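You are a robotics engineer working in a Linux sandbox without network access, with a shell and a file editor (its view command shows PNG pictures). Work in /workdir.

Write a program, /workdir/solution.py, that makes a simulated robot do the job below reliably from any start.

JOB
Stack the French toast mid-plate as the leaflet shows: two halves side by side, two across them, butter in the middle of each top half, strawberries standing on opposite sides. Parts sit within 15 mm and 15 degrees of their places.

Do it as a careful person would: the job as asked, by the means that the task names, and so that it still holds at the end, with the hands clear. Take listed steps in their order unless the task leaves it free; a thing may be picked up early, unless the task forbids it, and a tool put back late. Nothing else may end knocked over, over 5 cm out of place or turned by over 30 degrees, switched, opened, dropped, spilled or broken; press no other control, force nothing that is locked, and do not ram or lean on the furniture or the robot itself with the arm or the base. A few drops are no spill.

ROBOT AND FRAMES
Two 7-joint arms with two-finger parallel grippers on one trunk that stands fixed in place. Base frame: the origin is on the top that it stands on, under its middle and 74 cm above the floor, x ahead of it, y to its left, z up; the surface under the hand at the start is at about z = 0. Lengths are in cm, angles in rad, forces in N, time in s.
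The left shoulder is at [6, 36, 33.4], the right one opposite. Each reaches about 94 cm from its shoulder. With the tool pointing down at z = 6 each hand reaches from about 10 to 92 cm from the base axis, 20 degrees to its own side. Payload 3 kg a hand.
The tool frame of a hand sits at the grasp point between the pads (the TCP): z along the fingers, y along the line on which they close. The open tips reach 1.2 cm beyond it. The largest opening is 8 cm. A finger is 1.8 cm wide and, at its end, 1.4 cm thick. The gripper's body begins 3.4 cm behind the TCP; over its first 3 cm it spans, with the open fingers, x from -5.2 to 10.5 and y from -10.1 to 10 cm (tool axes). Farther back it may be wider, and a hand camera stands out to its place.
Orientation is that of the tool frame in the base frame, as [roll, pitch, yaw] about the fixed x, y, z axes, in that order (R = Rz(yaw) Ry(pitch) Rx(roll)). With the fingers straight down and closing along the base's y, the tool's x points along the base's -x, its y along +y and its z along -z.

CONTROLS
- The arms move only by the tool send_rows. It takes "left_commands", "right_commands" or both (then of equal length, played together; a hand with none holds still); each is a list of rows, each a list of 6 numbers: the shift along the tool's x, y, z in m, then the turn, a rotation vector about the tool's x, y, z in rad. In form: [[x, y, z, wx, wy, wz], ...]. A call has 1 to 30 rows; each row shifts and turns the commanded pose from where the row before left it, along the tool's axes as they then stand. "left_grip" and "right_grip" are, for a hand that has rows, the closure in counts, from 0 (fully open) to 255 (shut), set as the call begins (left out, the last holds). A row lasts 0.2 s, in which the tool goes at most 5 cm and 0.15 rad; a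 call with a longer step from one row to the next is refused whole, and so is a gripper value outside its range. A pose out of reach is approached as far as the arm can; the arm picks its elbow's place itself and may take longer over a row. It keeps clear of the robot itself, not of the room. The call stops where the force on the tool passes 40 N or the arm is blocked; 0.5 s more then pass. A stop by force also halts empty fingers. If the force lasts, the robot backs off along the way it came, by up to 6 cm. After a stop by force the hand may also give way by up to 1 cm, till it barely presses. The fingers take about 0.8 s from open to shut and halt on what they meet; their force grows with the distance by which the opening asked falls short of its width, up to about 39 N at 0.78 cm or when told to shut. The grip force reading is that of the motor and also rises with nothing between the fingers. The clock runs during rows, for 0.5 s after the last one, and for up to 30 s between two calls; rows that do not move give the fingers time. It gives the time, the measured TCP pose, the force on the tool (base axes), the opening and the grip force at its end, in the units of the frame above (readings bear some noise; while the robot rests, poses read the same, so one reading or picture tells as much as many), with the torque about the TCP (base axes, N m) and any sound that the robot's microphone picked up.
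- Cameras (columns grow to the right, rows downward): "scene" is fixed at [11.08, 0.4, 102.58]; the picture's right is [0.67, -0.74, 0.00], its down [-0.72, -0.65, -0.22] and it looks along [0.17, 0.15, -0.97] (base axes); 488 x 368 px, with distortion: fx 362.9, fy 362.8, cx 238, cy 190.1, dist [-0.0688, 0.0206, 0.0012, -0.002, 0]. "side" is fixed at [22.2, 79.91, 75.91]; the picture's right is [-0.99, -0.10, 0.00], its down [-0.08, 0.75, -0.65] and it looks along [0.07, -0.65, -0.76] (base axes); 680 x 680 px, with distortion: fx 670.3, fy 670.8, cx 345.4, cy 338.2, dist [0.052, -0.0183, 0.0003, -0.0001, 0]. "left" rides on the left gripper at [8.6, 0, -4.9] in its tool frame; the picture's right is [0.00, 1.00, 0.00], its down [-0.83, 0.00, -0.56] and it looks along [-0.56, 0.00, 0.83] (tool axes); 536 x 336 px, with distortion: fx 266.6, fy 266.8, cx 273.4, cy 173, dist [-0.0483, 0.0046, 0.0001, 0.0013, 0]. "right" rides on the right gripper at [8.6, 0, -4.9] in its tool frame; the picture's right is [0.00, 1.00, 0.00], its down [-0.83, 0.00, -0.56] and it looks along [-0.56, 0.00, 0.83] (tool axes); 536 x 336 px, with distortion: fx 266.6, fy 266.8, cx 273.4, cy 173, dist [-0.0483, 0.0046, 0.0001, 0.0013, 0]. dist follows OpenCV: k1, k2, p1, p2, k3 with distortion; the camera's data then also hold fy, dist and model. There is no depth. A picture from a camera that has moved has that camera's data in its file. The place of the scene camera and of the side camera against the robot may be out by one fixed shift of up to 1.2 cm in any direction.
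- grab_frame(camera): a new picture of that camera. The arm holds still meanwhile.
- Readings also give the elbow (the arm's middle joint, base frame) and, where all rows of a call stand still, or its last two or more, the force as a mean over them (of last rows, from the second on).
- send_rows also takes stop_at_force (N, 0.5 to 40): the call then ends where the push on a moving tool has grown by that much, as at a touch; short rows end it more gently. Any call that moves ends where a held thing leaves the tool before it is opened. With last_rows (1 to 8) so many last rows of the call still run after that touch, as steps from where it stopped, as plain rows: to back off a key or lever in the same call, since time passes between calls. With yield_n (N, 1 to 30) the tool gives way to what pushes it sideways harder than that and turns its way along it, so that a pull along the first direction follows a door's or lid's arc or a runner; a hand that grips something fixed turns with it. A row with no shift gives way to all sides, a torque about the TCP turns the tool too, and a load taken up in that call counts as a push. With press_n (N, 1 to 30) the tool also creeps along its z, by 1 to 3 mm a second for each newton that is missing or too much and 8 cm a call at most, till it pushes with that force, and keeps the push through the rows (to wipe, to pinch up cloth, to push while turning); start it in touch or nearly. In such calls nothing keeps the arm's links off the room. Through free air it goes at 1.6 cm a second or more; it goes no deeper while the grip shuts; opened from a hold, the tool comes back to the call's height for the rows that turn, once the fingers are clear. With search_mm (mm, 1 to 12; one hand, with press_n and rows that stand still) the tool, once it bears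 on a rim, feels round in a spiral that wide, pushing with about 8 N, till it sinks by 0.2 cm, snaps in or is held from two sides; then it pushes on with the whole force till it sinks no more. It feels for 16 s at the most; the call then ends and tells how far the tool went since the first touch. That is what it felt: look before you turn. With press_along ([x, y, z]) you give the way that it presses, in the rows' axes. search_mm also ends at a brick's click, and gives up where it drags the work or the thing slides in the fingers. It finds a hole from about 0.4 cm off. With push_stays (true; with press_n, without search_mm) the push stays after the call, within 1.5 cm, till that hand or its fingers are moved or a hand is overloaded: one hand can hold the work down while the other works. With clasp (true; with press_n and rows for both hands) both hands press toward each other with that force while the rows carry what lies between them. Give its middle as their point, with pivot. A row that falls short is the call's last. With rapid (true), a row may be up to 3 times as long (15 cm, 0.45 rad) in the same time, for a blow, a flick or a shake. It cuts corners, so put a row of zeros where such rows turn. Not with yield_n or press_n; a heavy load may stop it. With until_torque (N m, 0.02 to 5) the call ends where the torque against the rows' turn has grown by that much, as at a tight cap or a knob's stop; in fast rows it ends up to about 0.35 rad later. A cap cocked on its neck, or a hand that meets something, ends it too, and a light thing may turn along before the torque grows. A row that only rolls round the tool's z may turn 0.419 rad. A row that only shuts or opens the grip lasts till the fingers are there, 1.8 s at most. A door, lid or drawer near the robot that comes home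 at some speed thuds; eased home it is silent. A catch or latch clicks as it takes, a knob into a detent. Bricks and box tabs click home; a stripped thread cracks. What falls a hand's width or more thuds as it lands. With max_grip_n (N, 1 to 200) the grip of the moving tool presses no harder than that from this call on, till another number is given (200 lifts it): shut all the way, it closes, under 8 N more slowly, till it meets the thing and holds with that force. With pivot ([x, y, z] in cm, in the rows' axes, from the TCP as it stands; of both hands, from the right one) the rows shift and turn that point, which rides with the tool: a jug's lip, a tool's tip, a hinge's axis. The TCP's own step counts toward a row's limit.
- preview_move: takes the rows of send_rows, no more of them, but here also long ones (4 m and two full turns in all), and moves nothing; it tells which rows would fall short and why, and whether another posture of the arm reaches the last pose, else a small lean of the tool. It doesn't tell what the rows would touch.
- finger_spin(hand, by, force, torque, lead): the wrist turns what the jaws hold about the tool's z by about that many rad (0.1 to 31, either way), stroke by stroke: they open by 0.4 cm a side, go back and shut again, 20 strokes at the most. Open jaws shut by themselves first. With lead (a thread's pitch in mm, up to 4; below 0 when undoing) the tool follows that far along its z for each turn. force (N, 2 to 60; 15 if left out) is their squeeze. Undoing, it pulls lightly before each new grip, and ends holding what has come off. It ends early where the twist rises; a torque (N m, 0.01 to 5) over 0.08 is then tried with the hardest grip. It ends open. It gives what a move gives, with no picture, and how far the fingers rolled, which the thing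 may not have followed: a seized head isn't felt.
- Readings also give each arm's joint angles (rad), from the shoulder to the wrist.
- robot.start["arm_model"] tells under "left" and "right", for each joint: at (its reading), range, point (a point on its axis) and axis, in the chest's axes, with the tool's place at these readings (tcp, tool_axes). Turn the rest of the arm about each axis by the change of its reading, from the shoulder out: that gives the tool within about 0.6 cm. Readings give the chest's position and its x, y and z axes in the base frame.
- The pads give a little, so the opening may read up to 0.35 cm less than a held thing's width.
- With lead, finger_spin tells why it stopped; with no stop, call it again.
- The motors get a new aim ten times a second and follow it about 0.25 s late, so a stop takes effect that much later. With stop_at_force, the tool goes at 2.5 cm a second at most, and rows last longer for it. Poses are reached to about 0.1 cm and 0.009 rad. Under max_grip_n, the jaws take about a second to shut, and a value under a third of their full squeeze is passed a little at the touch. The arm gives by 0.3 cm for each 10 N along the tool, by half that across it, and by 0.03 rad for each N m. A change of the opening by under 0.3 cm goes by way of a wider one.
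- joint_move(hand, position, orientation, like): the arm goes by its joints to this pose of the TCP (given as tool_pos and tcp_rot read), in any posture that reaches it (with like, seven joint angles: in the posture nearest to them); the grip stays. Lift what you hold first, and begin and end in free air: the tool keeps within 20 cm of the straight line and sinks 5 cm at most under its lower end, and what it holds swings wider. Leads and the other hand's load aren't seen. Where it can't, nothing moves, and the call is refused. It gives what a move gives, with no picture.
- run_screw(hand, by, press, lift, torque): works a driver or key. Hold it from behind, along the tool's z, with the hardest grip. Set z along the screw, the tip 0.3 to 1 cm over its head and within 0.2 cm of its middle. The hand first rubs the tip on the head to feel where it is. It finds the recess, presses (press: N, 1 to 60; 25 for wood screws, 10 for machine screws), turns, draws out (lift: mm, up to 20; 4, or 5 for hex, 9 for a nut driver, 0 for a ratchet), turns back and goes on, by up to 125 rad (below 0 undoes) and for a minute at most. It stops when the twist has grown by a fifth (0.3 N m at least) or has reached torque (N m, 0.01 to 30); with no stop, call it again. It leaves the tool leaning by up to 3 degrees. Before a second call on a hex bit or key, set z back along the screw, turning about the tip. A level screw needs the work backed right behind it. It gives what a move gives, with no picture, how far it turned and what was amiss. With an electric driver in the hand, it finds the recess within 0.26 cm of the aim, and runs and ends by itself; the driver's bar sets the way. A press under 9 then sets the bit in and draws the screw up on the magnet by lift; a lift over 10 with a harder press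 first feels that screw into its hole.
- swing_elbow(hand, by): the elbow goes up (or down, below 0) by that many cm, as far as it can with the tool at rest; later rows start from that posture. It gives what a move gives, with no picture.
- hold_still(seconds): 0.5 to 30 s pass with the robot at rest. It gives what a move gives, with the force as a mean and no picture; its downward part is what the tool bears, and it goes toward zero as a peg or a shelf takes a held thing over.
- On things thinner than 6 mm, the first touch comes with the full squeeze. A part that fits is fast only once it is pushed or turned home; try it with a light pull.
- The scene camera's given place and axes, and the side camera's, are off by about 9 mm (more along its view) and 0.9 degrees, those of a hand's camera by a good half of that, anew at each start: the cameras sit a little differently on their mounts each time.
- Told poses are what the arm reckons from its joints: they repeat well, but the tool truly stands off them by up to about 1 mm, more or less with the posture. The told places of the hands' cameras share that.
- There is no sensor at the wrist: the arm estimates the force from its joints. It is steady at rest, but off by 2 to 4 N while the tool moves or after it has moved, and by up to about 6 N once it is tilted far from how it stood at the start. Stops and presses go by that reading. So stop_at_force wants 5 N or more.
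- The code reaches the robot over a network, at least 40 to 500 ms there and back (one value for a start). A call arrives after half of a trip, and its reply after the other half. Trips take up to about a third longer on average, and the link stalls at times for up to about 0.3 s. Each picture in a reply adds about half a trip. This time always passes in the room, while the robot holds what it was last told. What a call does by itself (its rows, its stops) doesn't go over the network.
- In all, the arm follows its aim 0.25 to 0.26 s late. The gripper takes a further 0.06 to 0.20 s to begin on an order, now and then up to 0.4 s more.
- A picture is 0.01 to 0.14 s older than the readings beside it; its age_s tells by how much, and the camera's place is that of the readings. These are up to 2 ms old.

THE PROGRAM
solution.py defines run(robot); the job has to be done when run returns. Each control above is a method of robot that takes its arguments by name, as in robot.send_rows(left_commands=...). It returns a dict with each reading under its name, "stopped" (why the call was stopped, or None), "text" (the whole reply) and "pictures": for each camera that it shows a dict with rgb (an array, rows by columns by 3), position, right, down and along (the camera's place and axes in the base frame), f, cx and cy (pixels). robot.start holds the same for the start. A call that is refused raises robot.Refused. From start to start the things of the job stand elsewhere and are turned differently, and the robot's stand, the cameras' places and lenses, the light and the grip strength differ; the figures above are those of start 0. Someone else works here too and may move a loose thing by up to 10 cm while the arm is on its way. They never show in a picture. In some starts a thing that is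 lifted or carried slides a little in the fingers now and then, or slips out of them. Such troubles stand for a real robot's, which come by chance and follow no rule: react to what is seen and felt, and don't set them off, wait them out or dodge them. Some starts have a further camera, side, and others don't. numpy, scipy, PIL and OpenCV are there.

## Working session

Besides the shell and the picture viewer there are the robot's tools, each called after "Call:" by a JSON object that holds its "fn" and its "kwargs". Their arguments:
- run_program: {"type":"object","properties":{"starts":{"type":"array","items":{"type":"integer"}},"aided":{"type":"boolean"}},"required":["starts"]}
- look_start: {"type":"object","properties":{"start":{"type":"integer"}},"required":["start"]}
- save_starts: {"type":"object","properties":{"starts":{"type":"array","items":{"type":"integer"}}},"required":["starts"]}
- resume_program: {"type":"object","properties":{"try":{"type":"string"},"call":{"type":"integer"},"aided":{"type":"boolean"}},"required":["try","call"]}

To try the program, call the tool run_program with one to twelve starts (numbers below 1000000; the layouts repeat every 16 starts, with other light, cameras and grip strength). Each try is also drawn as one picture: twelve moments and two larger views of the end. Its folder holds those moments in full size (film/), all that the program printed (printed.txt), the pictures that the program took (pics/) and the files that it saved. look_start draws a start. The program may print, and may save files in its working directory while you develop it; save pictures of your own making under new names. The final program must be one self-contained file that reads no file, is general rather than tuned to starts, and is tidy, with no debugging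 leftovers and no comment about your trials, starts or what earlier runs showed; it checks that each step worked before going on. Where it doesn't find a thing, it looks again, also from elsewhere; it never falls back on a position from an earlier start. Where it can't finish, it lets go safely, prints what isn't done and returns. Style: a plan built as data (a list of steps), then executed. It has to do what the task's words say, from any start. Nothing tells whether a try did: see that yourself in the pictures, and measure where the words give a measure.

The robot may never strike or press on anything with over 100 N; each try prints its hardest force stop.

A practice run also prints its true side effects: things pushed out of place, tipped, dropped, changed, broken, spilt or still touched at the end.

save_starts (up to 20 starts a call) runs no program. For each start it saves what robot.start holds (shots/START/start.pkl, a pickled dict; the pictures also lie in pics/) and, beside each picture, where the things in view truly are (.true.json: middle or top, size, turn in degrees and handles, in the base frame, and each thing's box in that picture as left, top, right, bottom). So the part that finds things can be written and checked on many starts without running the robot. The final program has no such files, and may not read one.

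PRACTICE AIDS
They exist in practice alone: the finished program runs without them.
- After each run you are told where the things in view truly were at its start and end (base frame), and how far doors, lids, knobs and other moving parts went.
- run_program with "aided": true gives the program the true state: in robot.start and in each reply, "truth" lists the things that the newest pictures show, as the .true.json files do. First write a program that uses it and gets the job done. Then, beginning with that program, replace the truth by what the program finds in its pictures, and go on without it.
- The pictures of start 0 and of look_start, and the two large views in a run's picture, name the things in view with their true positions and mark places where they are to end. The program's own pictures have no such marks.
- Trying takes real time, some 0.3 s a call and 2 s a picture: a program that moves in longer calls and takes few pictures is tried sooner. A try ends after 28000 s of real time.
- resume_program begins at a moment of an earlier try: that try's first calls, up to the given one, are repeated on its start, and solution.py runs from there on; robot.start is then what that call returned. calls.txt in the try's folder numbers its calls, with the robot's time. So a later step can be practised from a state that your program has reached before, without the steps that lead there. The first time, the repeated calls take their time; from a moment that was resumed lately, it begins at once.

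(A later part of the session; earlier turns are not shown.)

Call:
{"fn": "run_program", "kwargs": {"starts": [9,12,7,8,10,14,15], "aided": true}}

```text
start 9: the program ran to its end; ended at 1091 s after 644 calls; force stops 0; side effects: none; picture: runs/019_start9/film.png
truly, at the start (base frame, cm): breakfast plate middle [32.2, 0.3, 1.1], turned -87.0 degrees; french toast half middle [36.5, 35.7, 1.6], turned -134.0 degrees; french toast half middle [34.3, 22.1, 1.6], turned -134.0 degrees; butter piece middle [16.6, -32.7, 1.3], turned -92.0 degrees; hulled strawberry middle [21.9, -27.6, 3.0], turned 75.0 degrees; french toast half middle [28.6, 27.8, 1.6], turned -136.0 degrees; french toast half middle [42.2, 30.0, 1.6], turned -137.0 degrees; butter piece middle [32.5, -26.1, 2.0], turned 85.0 degrees; hulled strawberry middle [13.5, -7.1, 1.8], turned 53.0 degrees; serving leaflet middle [62.3, 8.2, 13.3], turned -92.0 degrees; large skillet middle [41.4, 34.9, 3.6], turned -135.0 degrees; orange napkin middle [52.0, -23.6, 0.7], its own corners [[38.8, -27.6, 0.1], [64.5, -28.5, 0.1], [65.1, -15.2, 0.1], [38.9, -17.8, 0.1]], 46% lying open
truly, at the end (base frame, cm): breakfast plate middle [32.2, 0.3, 1.1], turned -87.0 degrees; french toast half middle [32.3, 3.0, 3.8], turned 180.0 degrees; french toast half middle [29.5, 0.4, 1.6], turned -90.0 degrees; butter piece middle [32.1, 3.1, 5.7], turned 180.0 degrees; hulled strawberry middle [32.2, 8.2, 2.3], turned 42.0 degrees; french toast half middle [32.3, -2.4, 3.8], turned -180.0 degrees; french toast half middle [34.9, 0.4, 1.6], turned -90.0 degrees; butter piece middle [32.2, -2.3, 5.7], turned 90.0 degrees; hulled strawberry middle [32.2, -7.4, 2.3], turned -156.0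 degrees; folded yellow t-shirt middle [41.5, -80.5, 3.1], turned -89.0 degrees; folded yellow t-shirt middle [42.5, -80.1, 1.0], turned -91.0 degrees; teal t-shirt middle [13.9, -80.9, 3.3], its own corners (two of the hem, then the upper outer ends) [[18.4, -80.3, 0.3], [14.3, -79.7, 0.1], [9.2, -73.7, 0.1], [15.8, -91.1, 0.1]], the middle of its top edge [8.5, -82.3, 0.7], 21% lying open; striped towel middle [50.9, -47.3, 0.5], its own corners [[43.3, -33.0, 0.1], [42.4, -61.3, 0.1], [62.6, -61.4, 0.1], [60.4, -32.9, 0.1]], 48% lying open; large skillet middle [41.4, 34.9, 3.6], turned -135.0 degrees
Could not lay butter on the left top half: no way to get at the part
Could not lay butter on the left top half: no way to get at the part
Could not lay butter on the left top half: no way to get at the part
Could not lay butter on the left top half: no way to get at the part
Could not lay butter on the left top half: the fingers met something on the way down

start 12: the program ran to its end; ended at 801 s after 485 calls; force stops 0; side effects: none; picture: runs/019_start12/film.png
truly, at the start (base frame, cm): breakfast plate middle [31.8, -16.4, 1.1], turned -90.0 degrees; french toast half middle [36.5, 20.7, 1.6], turned -133.0 degrees; french toast half middle [34.3, 7.1, 1.6], turned -134.0 degrees; butter piece middle [17.4, -50.9, 0.8], turned -134.0 degrees; hulled strawberry middle [24.4, -30.8, 1.3], turned 180.0 degrees; french toast half middle [28.6, 12.8, 1.6], turned -136.0 degrees; french toast half middle [42.2, 15.0, 1.6], turned -137.0 degrees; butter piece middle [14.8, -26.8, 0.8], turned 2.0 degrees; hulled strawberry middle [32.1, -40.3, 3.0], turned 176.0 degrees; serving leaflet middle [62.0, -6.4, 13.3], turned -92.0 degrees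; orange napkin middle [52.0, -38.6, 0.7], its own corners [[38.8, -42.5, 0.1], [64.5, -43.5, 0.1], [65.1, -30.2, 0.1], [38.9, -32.7, 0.1]], 46% lying open; striped towel middle [51.0, -62.3, 0.5], its own corners [[43.3, -48.0, 0.1], [42.4, -76.3, 0.1], [62.6, -76.4, 0.1], [60.4, -47.9, 0.1]], 48% lying open; large skillet middle [41.4, 19.9, 3.6], turned -135.0 degrees; garnish board middle [26.2, -43.0, 0.6], turned 0.0 degrees
truly, at the end (base frame, cm): breakfast plate middle [31.8, -16.4, 1.1], turned -90.0 degrees; french toast half middle [31.8, -13.8, 3.8], turned -180.0 degrees; french toast half middle [29.0, -16.2, 1.6], turned -90.0 degrees; butter piece middle [31.8, -18.9, 5.7], turned 90.0 degrees; hulled strawberry middle [31.8, -8.6, 2.3], turned 42.0 degrees; french toast half middle [34.4, -16.3, 1.6], turned -90.0 degrees; french toast half middle [31.7, -19.1, 3.8], turned 180.0 degrees; butter piece middle [31.8, -13.6, 5.7], turned 90.0 degrees; hulled strawberry middle [31.9, -24.4, 2.3], turned 134.0 degrees; striped towel middle [51.0, -62.3, 0.5], its own corners [[43.3, -48.0, 0.1], [42.4, -76.3, 0.1], [62.6, -76.4, 0.1], [60.4, -47.9, 0.1]], 48% lying open; garnish board middle [26.5, -43.1, 0.6], turned 2.0 degrees
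Could not lay butter on the left top half: the butter does not seem to be where it was
Could not stand a strawberry on the left: stopped in row 28 (left hand): the held thing left the tool; the commanded pose is now the measured one

start 7: the program ran to its end; ended at 666 s after 441 calls; force stops 0; side effects: none; picture: runs/019_start7/film.png
truly, at the start (base frame, cm): breakfast plate middle [30.5, 4.6, 1.1], turned -90.0 degrees; french toast half middle [36.5, 40.7, 1.6], turned -133.0 degrees; french toast half middle [34.3, 27.1, 1.6], turned -134.0 degrees; butter piece middle [24.4, -15.4, 2.0], turned -112.0 degrees; hulled strawberry middle [23.0, -35.9, 1.3], turned -26.0 degrees; french toast half middle [28.6, 32.8, 1.6], turned -136.0 degrees; french toast half middle [42.2, 35.0, 1.6], turned -137.0 degrees; butter piece middle [35.1, -14.6, 0.8], turned -97.0 degrees; hulled strawberry middle [16.1, -12.1, 1.8], turned -142.0 degrees; serving leaflet middle [62.2, 12.2, 13.3], turned -88.0 degrees; large skillet middle [41.3, 39.9, 3.6], turned -135.0 degrees; orange napkin middle [52.0, -18.6, 0.7], its own corners [[38.8, -22.5, 0.1], [64.5, -23.5, 0.1], [65.1, -10.2, 0.1], [38.9, -12.7, 0.1]], 46% lying open; striped towel middle [50.9, -42.3, 0.5], its own corners [[43.3, -28.0, 0.1], [42.4, -56.3, 0.1], [62.6, -56.4, 0.1], [60.4, -27.9, 0.1]], 48% lying open; garnish board middle [23.4, -23.1, 0.6], turned -11.0 degrees
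truly, at the end (base frame, cm): breakfast plate middle [30.5, 4.6, 1.1], turned -90.0 degrees; french toast half middle [30.5, 1.9, 3.8], turned -180.0 degrees; french toast half middle [33.4, 4.6, 1.6], turned -90.0 degrees; butter piece middle [30.5, 7.3, 5.7], turned -90.0 degrees; hulled strawberry middle [30.6, 12.3, 2.3], turned 26.0 degrees; french toast half middle [30.6, 7.3, 3.8], turned 180.0 degrees; french toast half middle [27.9, 4.7, 1.6], turned -90.0 degrees; butter piece middle [30.6, 1.9, 5.7], turned -90.0 degrees; hulled strawberry middle [30.5, -3.1, 2.3], turned 177.0 degrees; folded yellow t-shirt middle [41.5, -75.5, 3.1], turned -89.0 degrees; folded yellow t-shirt middle [42.5, -75.0, 1.0], turned -91.0 degrees; teal t-shirt middle [13.9, -75.9, 3.3], its own corners (two of the hem, then the upper outer ends) [[18.4, -75.3, 0.3], [14.3, -74.6, 0.1], [9.2, -68.7, 0.1], [15.8, -86.1, 0.1]], the middle of its top edge [8.5, -77.3, 0.7], 21% lying open; large skillet middle [41.3, 39.9, 3.6], turned -135.0 degrees; striped towel middle [50.9, -42.3, 0.5], its own corners [[43.3, -28.0, 0.1], [42.4, -56.3, 0.1], [62.6, -56.4, 0.1], [60.4, -27.9, 0.1]], 48% lying open

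start 8: the program ran to its end; ended at 709 s after 441 calls; force stops 0; side effects: none; picture: runs/019_start8/film.png
truly, at the start (base frame, cm): breakfast plate middle [32.0, 13.5, 1.1], turned -90.0 degrees; french toast half middle [36.5, 50.7, 1.6], turned -134.0 degrees; french toast half middle [34.3, 37.1, 1.6], turned -134.0 degrees; butter piece middle [32.9, -13.8, 2.0], turned 133.0 degrees; hulled strawberry middle [14.9, 10.5, 1.8], turned -77.0 degrees; french toast half middle [28.6, 42.8, 1.6], turned -136.0 degrees; french toast half middle [42.2, 45.0, 1.6], turned -137.0 degrees; butter piece middle [15.6, -22.4, 0.8], turned 143.0 degrees; hulled strawberry middle [17.4, 0.1, 1.3], turned 8.0 degrees; serving leaflet middle [62.4, 23.1, 13.3], turned -88.0 degrees; large skillet middle [41.4, 49.9, 3.6], turned -135.0 degrees; orange napkin middle [52.0, -8.6, 0.7], its own corners [[38.8, -12.6, 0.1], [64.5, -13.5, 0.1], [65.1, -0.2, 0.1], [38.9, -2.8, 0.1]], 46% lying open
truly, at the end (base frame, cm): breakfast plate middle [32.0, 13.5, 1.1], turned -90.0 degrees; french toast half middle [34.6, 13.6, 1.6], turned -90.0 degrees; french toast half middle [32.0, 10.8, 3.8], turned 180.0 degrees; butter piece middle [31.9, 11.0, 5.7], turned 90.0 degrees; hulled strawberry middle [31.9, 5.8, 2.3], turned -62.0 degrees; french toast half middle [32.1, 16.2, 3.8], turned 180.0 degrees; french toast half middle [29.3, 13.5, 1.6], turned -90.0 degrees; butter piece middle [31.9, 16.2, 5.7], turned -180.0 degrees; hulled strawberry middle [31.8, 21.3, 2.3], turned -75.0 degrees; folded yellow t-shirt middle [41.5, -65.5, 3.1], turned -89.0 degrees; folded yellow t-shirt middle [42.5, -65.1, 1.0], turned -91.0 degrees; teal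 t-shirt middle [13.9, -65.9, 3.3], its own corners (two of the hem, then the upper outer ends) [[18.4, -65.3, 0.3], [14.3, -64.7, 0.1], [9.2, -58.7, 0.1], [15.8, -76.1, 0.1]], the middle of its top edge [8.5, -67.3, 0.7], 21% lying open; large skillet middle [41.4, 49.9, 3.6], turned -135.0 degrees

start 10: the program ran to its end; ended at 763 s after 408 calls; force stops 0; side effects: none; picture: runs/019_start10/film.png
truly, at the start (base frame, cm): breakfast plate middle [30.5, 12.9, 1.1], turned -92.0 degrees; french toast half middle [36.5, 50.7, 1.6], turned -134.0 degrees; french toast half middle [34.3, 37.1, 1.6], turned -134.0 degrees; butter piece middle [28.2, -5.9, 2.0], turned 102.0 degrees; hulled strawberry middle [15.0, -20.9, 1.8], turned -117.0 degrees; french toast half middle [28.6, 42.8, 1.6], turned -136.0 degrees; french toast half middle [42.2, 45.0, 1.6], turned -137.0 degrees; butter piece middle [14.2, -14.8, 0.8], turned -15.0 degrees; hulled strawberry middle [13.9, -8.2, 1.8], turned -166.0 degrees; orange napkin middle [52.0, -8.6, 0.7], its own corners [[38.8, -12.6, 0.1], [64.5, -13.5, 0.1], [65.1, -0.2, 0.1], [38.9, -2.8, 0.1]], 46% lying open; serving leaflet middle [62.9, 25.2, 13.3], turned -91.0 degrees; large skillet middle [41.4, 49.9, 3.6], turned -135.0 degrees; garnish board middle [26.4, -12.9, 0.6], turned 0.0 degrees
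truly, at the end (base frame, cm): breakfast plate middle [30.5, 12.9, 1.1], turned -92.0 degrees; french toast half middle [33.1, 13.0, 1.6], turned -90.0 degrees; french toast half middle [30.6, 10.1, 3.8], turned -180.0 degrees; butter piece middle [30.4, 10.1, 5.7], turned 89.0 degrees; hulled strawberry middle [30.4, 20.8, 2.3], turned -62.0 degrees; french toast half middle [30.5, 15.5, 3.8], turned -180.0 degrees; french toast half middle [27.8, 13.0, 1.6], turned -90.0 degrees; butter piece middle [30.4, 15.6, 5.7], turned 1.0 degrees; hulled strawberry middle [30.5, 5.0, 2.3], turned 75.0 degrees; folded yellow t-shirt middle [41.5, -65.5, 3.1], turned -89.0 degrees; folded yellow t-shirt middle [42.5, -65.1, 1.0], turned -91.0 degrees; teal t-shirt middle [13.9, -65.9, 3.3], its own corners (two of the hem, then the upper outer ends) [[18.4, -65.3, 0.3], [14.3, -64.7, 0.1], [9.2, -58.7, 0.1], [15.8, -76.1, 0.1]], the middle of its top edge [8.5, -67.3, 0.7], 21% lying open; large skillet middle [41.4, 49.9, 3.6], turned -135.0 degrees
Could not lay butter on the left top half: the butter does not seem to be where it was

start 14: the program ran to its end; ended at 766 s after 392 calls; force stops 0; side effects: none; picture: runs/019_start14/film.png
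truly, at the start (base frame, cm): breakfast plate middle [29.6, 16.3, 1.1], turned -93.0 degrees; french toast half middle [36.5, 50.7, 1.6], turned -133.0 degrees; french toast half middle [34.3, 37.1, 1.6], turned -134.0 degrees; butter piece middle [23.3, -22.0, 2.0], turned -53.0 degrees; hulled strawberry middle [27.7, -14.0, 3.0], turned 98.0 degrees; french toast half middle [28.6, 42.8, 1.6], turned -136.0 degrees; french toast half middle [42.2, 45.0, 1.6], turned -137.0 degrees; butter piece middle [35.5, -8.4, 0.8], turned 174.0 degrees; hulled strawberry middle [13.9, -16.9, 1.8], turned 125.0 degrees; orange napkin middle [52.0, -8.6, 0.7], its own corners [[38.8, -12.5, 0.1], [64.5, -13.5, 0.1], [65.1, -0.2, 0.1], [38.9, -2.7, 0.1]], 46% lying open; serving leaflet middle [62.5, 28.1, 13.3], turned -92.0 degrees; large skillet middle [41.3, 49.9, 3.6], turned -135.0 degrees; striped towel middle [50.9, -32.3, 0.5], its own corners [[43.3, -18.0, 0.1], [42.4, -46.3, 0.1], [62.6, -46.4, 0.1], [60.4, -17.9, 0.1]], 48% lying open; garnish board middle [25.2, -13.8, 0.6], turned 0.0 degrees
truly, at the end (base frame, cm): breakfast plate middle [29.6, 16.3, 1.1], turned -93.0 degrees; french toast half middle [29.7, 13.4, 3.8], turned -180.0 degrees; french toast half middle [32.5, 16.4, 1.6], turned 90.0 degrees; butter piece middle [29.7, 18.9, 5.7], turned 0.0 degrees; hulled strawberry middle [29.7, 8.5, 2.3], turned -26.0 degrees; french toast half middle [29.7, 19.0, 3.8], turned -180.0 degrees; french toast half middle [27.0, 16.2, 1.6], turned 90.0 degrees; butter piece middle [29.6, 13.5, 5.7], turned -180.0 degrees; hulled strawberry middle [29.7, 24.0, 2.3], turned 109.0 degrees; folded yellow t-shirt middle [41.5, -65.5, 3.1], turned -89.0 degrees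; folded yellow t-shirt middle [42.5, -65.0, 1.0], turned -91.0 degrees; teal t-shirt middle [13.9, -65.9, 3.3], its own corners (two of the hem, then the upper outer ends) [[18.4, -65.3, 0.3], [14.3, -64.6, 0.1], [9.2, -58.7, 0.1], [15.8, -76.1, 0.1]], the middle of its top edge [8.5, -67.3, 0.7], 21% lying open; large skillet middle [41.3, 49.9, 3.6], turned -135.0 degrees

start 15: the program ran to its end; ended at 866 s after 424 calls; force stops 0; side effects: none; picture: runs/019_start15/film.png
truly, at the start (base frame, cm): breakfast plate middle [32.6, 13.2, 1.1], turned -98.0 degrees; french toast half middle [36.5, 50.7, 1.6], turned -134.0 degrees; french toast half middle [34.3, 37.1, 1.6], turned -134.0 degrees; butter piece middle [32.9, -16.2, 2.0], turned 171.0 degrees; hulled strawberry middle [20.3, -4.8, 3.0], turned 168.0 degrees; french toast half middle [28.6, 42.8, 1.6], turned -136.0 degrees; french toast half middle [42.2, 45.0, 1.6], turned -137.0 degrees; butter piece middle [22.3, -22.8, 1.4], turned 99.0 degrees; hulled strawberry middle [14.4, -23.1, 1.8], turned 94.0 degrees; large skillet middle [41.4, 49.9, 3.6], turned -135.0 degrees; serving leaflet middle [62.0, 25.4, 13.3], turned -90.0 degrees; orange napkin middle [52.0, -8.6, 0.7], its own corners [[38.8, -12.6, 0.1], [64.5, -13.5, 0.1], [65.1, -0.2, 0.1], [38.9, -2.8, 0.1]], 46% lying open
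truly, at the end (base frame, cm): breakfast plate middle [32.6, 13.2, 1.1], turned -98.0 degrees; french toast half middle [35.3, 13.3, 1.6], turned -90.0 degrees; french toast half middle [32.6, 15.8, 3.8], turned -180.0 degrees; butter piece middle [32.7, 10.6, 5.7], turned 180.0 degrees; hulled strawberry middle [32.7, 5.2, 2.3], turned -52.0 degrees; french toast half middle [32.8, 10.5, 3.8], turned 180.0 degrees; french toast half middle [30.0, 13.4, 1.6], turned -90.0 degrees; butter piece middle [32.6, 15.9, 5.7], turned 90.0 degrees; hulled strawberry middle [32.8, 21.1, 2.3], turned 123.0 degrees; folded yellow t-shirt middle [41.5, -65.5, 3.1], turned -89.0 degrees; folded yellow t-shirt middle [42.5, -65.1, 1.0], turned -91.0 degrees; teal t-shirt middle [13.9, -65.9, 3.3], its own corners (two of the hem, then the upper outer ends) [[18.4, -65.3, 0.3], [14.3, -64.7, 0.1], [9.2, -58.7, 0.1], [15.8, -76.1, 0.1]], the middle of its top edge [8.5, -67.3, 0.7], 21% lying open; large skillet middle [41.4, 49.9, 3.6], turned -135.0 degrees
```

```bash
cd /workdir; python3 dev/dig.py 019 | cut -c1-230 | head -90
```

```text
== 019_start10 cpu 68 wall 553 calls 408 pics 88
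STEP lay butter on the left top half 0
 SURPRISE confirm 0.81 [67] seen 48 unseen 0 bad 39 shift [-0.01 -0.06 -0.08] butter [ 14.29 -14.85 0.8 ] yaw 75 tilt 0 d 0.12 ERR [ 0.09 -0.05 -0. ] dyaw 0 ttilt 0
 TROUBLE the butter does not seem to be where it was
STEP lay butter on the left top half 1
 SURPRISE confirm 0.79 [71] seen 48 unseen 0 bad 38 shift [-0. -0.07 -0.05] butter [ 14.28 -14.84 0.8 ] yaw 75 tilt 0 d 0.12 ERR [ 0.08 -0.04 0. ] dyaw -0 ttilt 0
== 019_start12 cpu 114 wall 634 calls 485 pics 103
STEP look over the table 0
 obs 1 NEW butter [ 14.98 -26.9 1.33] yaw -4 tilt 42 d 0.33 ERR [ 0.18 -0.1 0.53] dyaw -6 ttilt 0 
STEP lay butter on the left top half 0
 SURPRISE confirm 0.83 [68] seen 48 unseen 0 bad 40 shift [-0.04 -0.08 -0.1 ] butter [ 14.88 -26.83 0.8 ] yaw 2 tilt 0 d 0.13 ERR [ 0.08 -0.03 -0. ] dyaw -0 ttilt 0
 TROUBLE the butter does not seem to be where it was
STEP stand a strawberry on the right 0
 CARRY left strawberry [ 24.41 -30.98 1.41] y76 l32 gap 5.1/3.36 -> [23. 0.5 1.41] y-150 l32 tcp [ 24.69 -31.4 2.16] [23.11 1. 2.24]
STEP stand a strawberry on the right 1
 SURPRISE inspect 0.27 [85, 86] seen 94 unseen 2 bad 0 shift [ 0.24 -0.3 -0.04] strawb [ 31.77 -24.19 2.3 ] yaw -45 tilt 0 d 0.00 ERR [-0.13 0.21 0. ] dyaw 0 ttilt 0
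STEP stand a strawberry on the left 0
 TROUBLE stopped in row 28 (left hand): the held thing left the tool; the commanded pose is now the measured one
 obs 55 NEW strawb [28.57 7.61 2.3 ] yaw 5 tilt 0 d 0.18 ERR [-0.03 -0.09 0. ] dyaw 0 ttilt 0 
== 019_start14 cpu 65 wall 530 calls 392 pics 84
== 019_start15 cpu 71 wall 599 calls 424 pics 90
STEP look over the table 0
 obs 1 NEW toast [34.44 37.02 2.3 ] yaw 46 tilt 28 d 0.25 ERR [ 0.14 -0.08 0.7 ] dyaw 0 ttilt 0 
STEP lay butter on the left top half 0
 CARRY left butter [ 22.27 -22.83 1.61] y98 l0 gap 4.3/2.64 -> [ 29. -16. 2.] y120 l24 tcp [ 22.27 -22.83 2.61] [ 28.8 -15.65 3.27]
STEP stand a strawberry on the right 0
 SURPRISE inspect 0.25 [78, 79] seen 94 unseen 2 bad 4 shift [ 0. -0.34 -0.11] strawb [32.71 5.4 2.3 ] yaw 150 tilt 0 d 0.00 ERR [ 0.01 0.2 -0. ] dyaw 0 ttilt 0
== 019_start7 cpu 78 wall 524 calls 441 pics 96
STEP lay butter on the right top half 0
 SURPRISE inspect 0.22 [58, 59] seen 96 unseen 0 bad 0 shift [-0.12 0.28 -0.08] butter [ 35.29 -14.78 0.8 ] yaw -9 tilt 0 d 0.22 ERR [ 0.19 -0.18 -0. ] dyaw -2 ttilt 0
STEP stand a strawberry on the left 0
 CARRY left strawberry [ 23.05 -35.94 1.41] y52 l32 gap 5.1/3.36 -> [ 24.5 -17.5 2.61] y-30 l32 tcp [ 23.35 -34.94 2.16] [ 25.54 -17.66 3.44]
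STEP stand a strawberry on the left 1
 CARRY left strawberry [ 24.63 -17.46 2.61] y177 l50 gap 4.9/3.18 -> [ 24.5 -17.5 3. ] y150 l-38 tcp [ 24.93 -17.47 3.24] [ 25.06 -17.82 3.07]
 SURPRISE inspect 0.44 [86, 87] seen 96 unseen 0 bad 0 shift [ 0.58 -0.26 0.03] strawb [ 24.5 -17.5 3. ] yaw -120 tilt 0 d 0.00 ERR [-0.6 0.3 0. ] dyaw 0 ttilt 0
== 019_start8 cpu 74 wall 532 calls 441 pics 94
STEP stand a strawberry on the left 0
 CARRY left strawberry [17.44 0.1 1.41] y116 l-16 gap 4.9/3.18 -> [20. -1. 1.41] y120 l-16 tcp [17.85 -0.74 2.23] [20.46 -1.8 2.31]
STEP stand a strawberry on the left 1
 CARRY right strawberry [20.11 -0.95 1.41] y-59 l-30 gap 4.9/3.18 -> [24.5 -7. 3. ] y120 l58 tcp [20.35 -1.34 2.17] [24.11 -6.32 2.91]
 SURPRISE inspect 0.36 [84, 85] seen 96 unseen 0 bad 0 shift [-0.22 0.46 0.05] strawb [24.5 -7. 3. ] yaw 30 tilt 0 d 0.00 ERR [ 0.3 -0.6 0. ] dyaw 0 ttilt 0
== 019_start9 cpu 193 wall 849 calls 644 pics 130
STEP look over the table 0
 obs 1 NEW strawb [ 21.94 -27.39 2.61] yaw -169 tilt 108 d 0.29 ERR [ 0.04 0.21 -0.39] dyaw 0 ttilt 0 
STEP lay butter on the left top half 0
 TROUBLE no way to get at the part
STEP lay butter on the left top half 1
 TROUBLE no way to get at the part
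STEP lay butter on the left top half 2
 TROUBLE no way to get at the part
STEP lay butter on the left top half 3
 TROUBLE no way to get at the part
STEP lay butter on the left top half 4
 TROUBLE the left hand cannot get there in any way
STEP lay butter on the left top half 5
 CARRY right strawberry [ 21.87 -27.67 3. ] y30 l39 gap 4.9/3.17 -> [ 32. -22. 3.] y60 l39 tcp [ 22.2 -27.48 2.95] [ 32.19 -21.67 3.03]
STEP lay butter on the left top half 6
 TROUBLE the right hand fell short
 TROUBLE the right hand fell short
 TROUBLE the fingers met something on the way down
STEP lay butter on the left top half 7
 TROUBLE the right hand cannot get there in any way
 CARRY left butter [ 16.51 -32.76 1.3 ] y179 l-34 gap 8.0/2.60 -> [38. 20. 1.3] y90 l39 tcp [ 17.74 -30.58 2.99] [38. 21.27 3.31]
```

```bash
cd /workdir; awk '/STEP lay butter on the left top half 0/{f=1} /STEP stand a strawberry on the right 0/{f=0} f' runs/019_start9/log.txt | grep -v "view \|# surprise" | grep -v "send_ . [0-9]* .*gap 8.0\|obs.*board\|joint" | cut -c1-210 | head -120
```

```text
STEP lay butter on the left top half 0 cpu 52 wall 342
   # 289 t459 send_ l 12  [ 22.68 -28.78  10.58] y-20 l34 F [ 0.1  1.7 -2.7] gap 7.97 sq 0.1 
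   # 292 t462 send_ l 8  [ 22.77 -36.91  10.5 ] y20 l34 F [ 2.5  0.9 -2. ] gap 7.97 sq 0.1 
  obs 39 fit butter [ 16.48 -32.72   1.3 ] yaw 89 tilt 90 d 0.13  ERR [-0.12 -0.02 -0.  ] dyaw 1 ttilt 90 moved 0.15
  obs 39 fit strawb [ 21.87 -27.66   3.  ] yaw -2 tilt 0 d 0.13  ERR [-0.03 -0.06 -0.  ] dyaw 0 ttilt 0 moved 0.49
   # 295 t472 send_ l 30  [ 25.86 -31.01  12.97] y-169 l-29 F [ 0.1 -0.7 -2.7] gap 7.97 sq 0.1 
   # 296 t474 send_ l 4  [ 21.81 -30.54  10.33] y179 l-30 F [ 0.8  0.5 -2. ] gap 7.97 sq 0.1 
   # 298 t475 send_ l 1 {'left_grip': 0} [ 21.8  -30.51  10.37] y179 l-30 F [ 1.3  0.5 -1.4] gap 7.97 sq 0.0 
   # 302 t479 send_ l 3  [ 21.84 -30.58  10.37] y178 l-30 F [ 1.8  0.2 -1.4] gap 7.97 sq 0.0 
   # 304 t480 send_ l 1 {'left_grip': 0} [ 21.85 -30.57  10.38] y178 l-30 F [ 2.2 -0.4 -1. ] gap 7.97 sq 0.1 
   # 308 t484 send_ l 3  [ 21.89 -30.51  10.33] y179 l-30 F [ 2.1  0.5 -0.8] gap 7.97 sq 0.0 
   # 310 t485 send_ l 1 {'left_grip': 0} [ 21.87 -30.51  10.33] y179 l-30 F [ 2.   0.1 -0.8] gap 7.97 sq 0.2 
   # 314 t490 send_ l 3  [ 21.83 -30.57  10.34] y179 l-30 F [ 0.2  0.2 -2.6] gap 7.97 sq 0.0 
   # 316 t491 send_ l 1 {'left_grip': 0} [ 21.84 -30.56  10.35] y179 l-30 F [ 0.7 -0.7 -3. ] gap 7.97 sq 0.3 
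   # 320 t495 send_ l 3  [ 21.84 -30.56  10.35] y179 l-30 F [ 1.  -1.  -3.9] gap 7.97 sq 0.1 
   # 322 t496 send_ l 1 {'left_grip': 0} [ 21.84 -30.56  10.35] y179 l-30 F [ 0.8 -0.8 -3.7] gap 7.97 sq 0.2 
  TROUBLE no way to get at the part
PRINT Could not lay butter on the left top half: no way to get at the part
STEP lay butter on the left top half 1 cpu 64 wall 386
   # 325 t499 send_ l 3  [ 25.85 -30.48  18.  ] y179 l-30 F [ 0.8 -0.7 -4.1] gap 7.97 sq 0.0 
   # 327 t506 send_ l 3  [ 22.62 -36.82  10.54] y20 l34 F [ 1.1  1.1 -2.9] gap 7.97 sq 0.1 
   # 330 t509 send_ l 8  [ 22.66 -28.59  10.43] y-20 l34 F [ 0.4  0.6 -1.4] gap 7.97 sq 0.0 
  obs 41 fit butter [ 16.47 -32.7    1.3 ] yaw -91 tilt 90 d 0.14  ERR [-0.13 -0.    0.  ] dyaw 1 ttilt 90 moved 0.03
  obs 41 fit strawb [ 21.84 -27.63   3.  ] yaw -2 tilt 0 d 0.15  ERR [-0.06 -0.03  0.  ] dyaw 0 ttilt 0 moved 0.05
   # 333 t518 send_ l 27  [ 21.79 -30.52  10.38] y178 l-30 F [ 2.3 -0.1 -1.9] gap 7.97 sq 0.1 
   # 335 t520 send_ l 1 {'left_grip': 0} [ 21.81 -30.51  10.4 ] y178 l-30 F [ 1.8  0.2 -3.2] gap 7.97 sq 0.0 
   # 339 t523 send_ l 3  [ 21.84 -30.55  10.34] y179 l-30 F [ 1.8  1.4 -1.8] gap 7.97 sq 0.1 
   # 341 t524 send_ l 1 {'left_grip': 0} [ 21.83 -30.56  10.35] y179 l-30 F [ 0.8  1.  -1.9] gap 7.97 sq 0.1 
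   # 345 t528 send_ l 3  [ 21.83 -30.56  10.35] y179 l-30 F [ 0.1  1.  -2.6] gap 7.97 sq 0.0 
   # 347 t529 send_ l 1 {'left_grip': 0} [ 21.83 -30.56  10.35] y179 l-30 F [ 0.5  0.7 -2.9] gap 7.97 sq 0.1 
   # 351 t533 send_ l 3  [ 21.86 -30.58  10.37] y179 l-30 F [ 2.5  0.4 -1.6] gap 7.97 sq 0.1 
   # 353 t534 send_ l 1 {'left_grip': 0} [ 21.86 -30.58  10.37] y179 l-30 F [ 2.3  0.7 -1.9] gap 7.97 sq 0.1 
   # 357 t539 send_ l 3  [ 21.83 -30.48  10.27] y179 l-30 F [ 1.7  1.8 -3.5] gap 7.97 sq 0.0 
   # 359 t540 send_ l 1 {'left_grip': 0} [ 21.82 -30.48  10.27] y179 l-30 F [ 2.2  2.2 -3.6] gap 7.97 sq 0.1 
  TROUBLE no way to get at the part
PRINT Could not lay butter on the left top half: no way to get at the part
STEP lay butter on the left top half 2 cpu 75 wall 425
   # 362 t543 send_ l 3  [ 25.86 -30.45  18.01] y179 l-30 F [ 1.5  1.5 -1.1] gap 7.97 sq 0.0 
   # 364 t550 send_ l 3  [ 22.61 -36.84  10.52] y20 l34 F [ 1.4  0.5 -2.3] gap 7.97 sq 0.0 
   # 367 t553 send_ l 8  [ 22.72 -28.53  10.41] y-20 l34 F [ 2.6  2.4 -1.3] gap 7.97 sq 0.1 
  obs 43 fit butter [ 16.46 -32.69   1.3 ] yaw -91 tilt 90 d 0.10  ERR [-0.14  0.01  0.  ] dyaw 1 ttilt 90 moved 0.02
  obs 43 fit strawb [ 21.79 -27.63   3.  ] yaw -1 tilt 0 d 0.15  ERR [-0.11 -0.03 -0.  ] dyaw 0 ttilt 0 moved 0.04
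   # 369 t557 send_ l 3  [ 26.73 -28.54  18.  ] y-20 l34 F [ 2.2  1.7 -2.2] gap 7.97 sq 0.0 
   # 371 t563 send_ l 3  [ 21.76 -30.59  10.33] y179 l-30 F [ 0.8  0.9 -2.8] gap 7.97 sq 0.1 
   # 373 t565 send_ l 1 {'left_grip': 0} [ 21.78 -30.58  10.36] y179 l-30 F [-0.3  0.4 -3.1] gap 7.97 sq 0.1 
   # 377 t569 send_ l 3  [ 21.82 -30.44  10.3 ] y179 l-30 F [-1.2  2.  -1.7] gap 7.97 sq 0.1 
   # 379 t570 send_ l 1 {'left_grip': 0} [ 21.82 -30.44  10.31] y179 l-30 F [-1.2  2.2 -1.7] gap 7.97 sq 0.0 
   # 383 t575 send_ l 3  [ 21.88 -30.49  10.32] y179 l-30 F [-0.2 -0.4 -2. ] gap 7.97 sq 0.2 
   # 385 t576 send_ l 1 {'left_grip': 0} [ 21.88 -30.49  10.32] y179 l-30 F [-0.9 -0.3 -2.3] gap 7.97 sq 0.1 
   # 389 t580 send_ l 3  [ 21.77 -30.55  10.39] y179 l-30 F [ 3.1  1.1 -3. ] gap 7.97 sq 0.0 
   # 391 t581 send_ l 1 {'left_grip': 0} [ 21.77 -30.55  10.39] y179 l-30 F [ 3.   0.8 -3.3] gap 7.97 sq 0.0 
   # 395 t585 send_ l 3  [ 21.88 -30.5   10.38] y179 l-30 F [ 2.1  1.8 -2.3] gap 7.97 sq 0.1 
   # 397 t587 send_ l 1 {'left_grip': 0} [ 21.88 -30.5   10.38] y179 l-30 F [ 1.4  1.7 -2.6] gap 7.97 sq 0.1 
  TROUBLE no way to get at the part
PRINT Could not lay butter on the left top half: no way to get at the part
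STEP lay butter on the left top half 3 cpu 87 wall 466
   # 400 t590 send_ l 3  [ 25.88 -30.51  17.92] y179 l-30 F [ 2.3  2.5 -2.7] gap 7.97 sq 0.1 
   # 402 t597 send_ l 3  [ 22.68 -36.77  10.44] y20 l34 F [ 1.6  0.4 -2.4] gap 7.97 sq 0.2 
   # 404 t599 send_ l 3  [ 26.68 -36.69  17.97] y20 l34 F [ 2.2  1.2 -2.7] gap 7.97 sq 0.1 
   # 406 t602 send_ l 4  [ 25.29 -32.82  15.87] y60 l34 F [ 2.9  1.7 -1.7] gap 7.97 sq 0.0 
  obs 45 fit butter [ 16.45 -32.69   1.3 ] yaw 88 tilt 90 d 0.13  ERR [-0.15  0.01  0.  ] dyaw 0 ttilt 90 moved 0.01
  obs 45 fit strawb [ 21.79 -27.63   3.  ] yaw -2 tilt 0 d 0.15  ERR [-0.11 -0.03  0.  ] dyaw 0 ttilt 0 moved 0.00
   # 408 t609 send_ l 4  [ 28.28 -43.37  17.95] y60 l34 F [ 0.4  0.4 -4. ] gap 7.97 sq 0.1 
   # 410 t617 send_ l 3  [ 21.8  -30.5   10.35] y178 l-30 F [ 1.5  2.9 -0.4] gap 7.97 sq 0.0 
   # 412 t618 send_ l 1 {'left_grip': 0} [ 21.82 -30.46  10.33] y178 l-30 F [ 1.6  1.2 -0.9] gap 7.97 sq 0.1 
   # 416 t623 send_ l 3  [ 21.82 -30.46  10.32] y178 l-30 F [ 1.4  0.6 -1.5] gap 7.97 sq 0.1 
   # 418 t624 send_ l 1 {'left_grip': 0} [ 21.82 -30.46  10.32] y178 l-30 F [ 1.3  0.2 -1.5] gap 7.97 sq 0.1 
   # 422 t630 send_ l 3  [ 21.89 -30.55  10.33] y178 l-30 F [ 1.3  1.5 -2.8] gap 7.97 sq 0.1 
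   # 424 t632 send_ l 1 {'left_grip': 0} [ 21.89 -30.55  10.34] y178 l-30 F [ 0.5  0.8 -3.2] gap 7.97 sq 0.1 
   # 428 t644 send_ l 3  [ 21.82 -30.58  10.33] y179 l-30 F [ 0.1 -1.5 -2.9] gap 7.97 sq 0.1 
   # 430 t645 send_ l 1 {'left_grip': 0} [ 21.82 -30.58  10.33] y179 l-30 F [ 1.1 -1.2 -3.7] gap 7.97 sq 0.1 
   # 434 t658 send_ l 3  [ 21.85 -30.48  10.3 ] y178 l-30 F [ 1.6  0.5 -2.1] gap 7.97 sq 0.1 
   # 436 t660 send_ l 1 {'left_grip': 0} [ 21.84 -30.48  10.29] y178 l-30 F [ 1.8  0.8 -2.2] gap 7.97 sq 0.1 
  TROUBLE no way to get at the part
PRINT Could not lay butter on the left top half: no way to get at the part
STEP lay butter on the left top half 4 cpu 121 wall 543
   # 439 t663 send_ l 3  [ 23.45 -37.3   18.04] y179 l-30 F [ 1.9  0.  -1.6] gap 7.97 sq 0.0 
   # 441 t670 send_ l 3  [ 22.52 -36.81  10.56] y20 l34 F [ 0.7 -2.  -3.3] gap 7.97 sq 0.0 
   # 443 t672 send_ l 3  [ 26.6  -36.77  17.93] y20 l34 F [ 1.4  1.6 -3.3] gap 7.97 sq 0.0 
   # 445 t675 send_ l 4  [ 25.37 -32.72  15.86] y60 l34 F [ 0.9 -0.2 -3.4] gap 7.97 sq 0.1 
  obs 47 fit butter [ 16.45 -32.72   1.3 ] yaw 88 tilt 90 d 0.15  ERR [-0.15 -0.02 -0.  ] dyaw 0 ttilt 90 moved 0.03
  obs 47 fit strawb [ 21.81 -27.64   3.  ] yaw -3 tilt 0 d 0.13  ERR [-0.09 -0.04 -0.  ] dyaw 0 ttilt 0 moved 0.02
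   # 447 t681 send_ l 4  [ 28.4  -43.23  17.89] y60 l34 F [ 1.4  1.1 -2.8] gap 7.97 sq 0.0 
   # 449 t688 send_ l 3  [ 19.83 -30.61  10.49] y178 l-30 F [ 1.8  1.6 -2.4] gap 7.97 sq 0.0 
   # 451 t690 send_ l 1 {'left_grip': 0} [ 19.83 -30.62  10.52] y178 l-30 F [ 2.4  1.3 -2.5] gap 7.97 sq 0.0 
  TROUBLE the left hand cannot get there in any way
   # 453 t703 send_ l 3  [ 23.73 -30.59  18.07] y178 l-30 F [ 1.5  0.1 -1.5] gap 7.97 sq 0.1 
   # 456 t711 send_ l 1  [32.01 62.   33.98] y45 l-0 F [ 0.  -0.6 -1.3] gap 7.97 sq 0.0 
   # 458 t715 send_ r 18  [ 25.89 -26.15  13.18] y20 l34 F [ 1.2  0.7 -3.4] gap 7.99 sq 0.0 
   # 461 t718 send_ r 4  [ 27.96 -31.74  12.2 ] y20 l34 F [ 1.1  0.6 -2.7] gap 7.99 sq 0.1 
  obs 49 fit butter [ 16.49 -32.75   1.3 ] yaw 89 tilt 90 d 0.17  ERR [-0.11 -0.05 -0.  ] dyaw 1 ttilt 90 moved 0.05
  obs 49 fit strawb [ 21.87 -27.67   3.  ] yaw -3 tilt 0 d 0.19  ERR [-0.03 -0.07  0.  ] dyaw 0 ttilt 0 moved 0.07
STEP lay butter on the left top half 5 cpu 141 wall 591
   # 464 t734 send_ r 4  [ 23.95 -26.54  10.4 ] y30 l39 F [ 0.7  0.2 -3.4] gap 7.99 sq 0.0 
   # 466 t738 send_ r 1 {'right_grip': 100} [ 23.95 -26.56  10.39] y30 l39 F [ 0.1 -0.4 -2.9] gap 4.8 sq 0.1 
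   # 469 t740 send_ r 3  [ 22.33 -27.46   5.43] y30 l39 F [ 1.3  1.1 -2.2] gap 4.8 sq 0.0 
   # 471 t743 send_ r 9 {'stop_at_force': 7} [ 22.13 -27.43   3.  ] y30 l39 F [-0.1  0.6 -2.1] gap 4.8 sq 0.1 
  CARRY right strawberry [ 21.87 -27.67   3.  ] y30 l39 gap 4.9/3.17 -> [ 32. -22.   3.] y60 l39 tcp [ 22.2  -27.48   2.95] [ 32.19 -21.67   3.03]
   # 472 t745 send_ r 1 {'right_grip': 255} [ 22.14 -27.44   3.  ] y30 l39 F [ 0.5  1.1 -1.8] gap 3.07 sq 5.9 
   # 473 t748 send_ r 11  [ 32.22 -21.7    5.49] y60 l39 F [-0.6  0.  -2.3] gap 3.07 sq 5.3 
   # 474 t752 send_ r 14 {'stop_at_force': 6} [ 32.16 -21.76   3.06] y60 l39 F [ 0.4 -0.1 -2.4] gap 3.07 sq 5.5 
   # 475 t753 send_ r 1 {'right_grip': 138} [ 32.16 -21.76   3.06] y60 l39 F [ 0.1  0.  -2.3] gap 3.65 sq 0.0 
   # 476 t754 send_ r 4  [ 32.15 -21.76   5.58] y60 l39 F [-0.4  0.5 -3.7] gap 3.65 sq 0.0 
   # 477 t756 send_ r 3  [ 32.16 -21.75  10.5 ] y60 l39 F [ 0.6  0.3 -4.2] gap 3.65 sq 0.0 
   # 479 t758 send_ r 4  [ 34.23 -18.21  13.15] y60 l34 F [ 1.2  0.1 -1.7] gap 3.65 sq 0.1 
   # 480 t759 send_ r 1 {'right_grip': 0} [ 34.22 -18.19  13.15] y60 l34 F [ 0.2  0.3 -3.6] gap 7.97 sq 0.1 
   # 483 t764 send_ r 12  [ 37.93 -20.31  13.05] y120 l0 F [ 0.7  0.2 -1.9] gap 7.97 sq 0.0 
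  obs 51 fit strawb [ 32.1 -22.1   3. ] yaw 39 tilt 0 d 0.23  ERR [ 0.1 -0.1  0. ] dyaw 0 ttilt 0 moved 0.14
STEP lay butter on the left top half 6 cpu 155 wall 629
   # 486 t773 send_ r 25  [ 31.94 -61.99  33.96] y-45 l0 F [ 1.1  0.9 -1.9] gap 7.97 sq 0.0 
   # 489 t782 send_ l 3  [ 22.65 -36.86  10.42] y20 l34 F [ 2.2  2.7 -3.4] gap 7.97 sq 0.1 
   # 491 t785 send_ l 3  [ 26.6  -36.9   17.98] y20 l34 F [ 1.2 -0.8 -3. ] gap 7.97 sq 0.0 
   # 493 t789 send_ l 4  [ 25.45 -32.82  15.97] y60 l34 F [ 1.5  1.1 -3.3] gap 7.97 sq 0.1 
  obs 53 fit butter [ 16.49 -32.75   1.3 ] yaw -92 tilt 90 d 0.16  ERR [-0.11 -0.05 -0.  ] dyaw 0 ttilt 90 moved 0.00
   # 496 t800 send_ l 30  [32.25 61.89 34.47] y45 l-0 F [ 0.5  0.  -1. ] gap 7.97 sq 0.1 
   # 498 t804 send_ r 3  [ 19.92 -30.61  10.25] y-2 l50 F [ 0.2  1.8 -2.2] gap 7.97 sq 0.1 
   # 500 t805 send_ r 1 {'right_grip': 0} [ 19.92 -30.61  10.24] y-2 l50 F [-0.1  1.2 -2.1] gap 7.97 sq 0.0 
   # 503 t807 send_ r 3  [ 17.9  -30.62   5.25] y-2 l50 F [ 0.5  2.  -2.9] gap 7.97 sq 0.1 
   # 505 t810 send_ r 9 {'stop_at_force': 7} [ 17.86 -30.6    4.51] y-2 l50 F [ 0.4  1.7 -2.4] gap 7.97 sq 0.0 
  TROUBLE the right hand fell short
```

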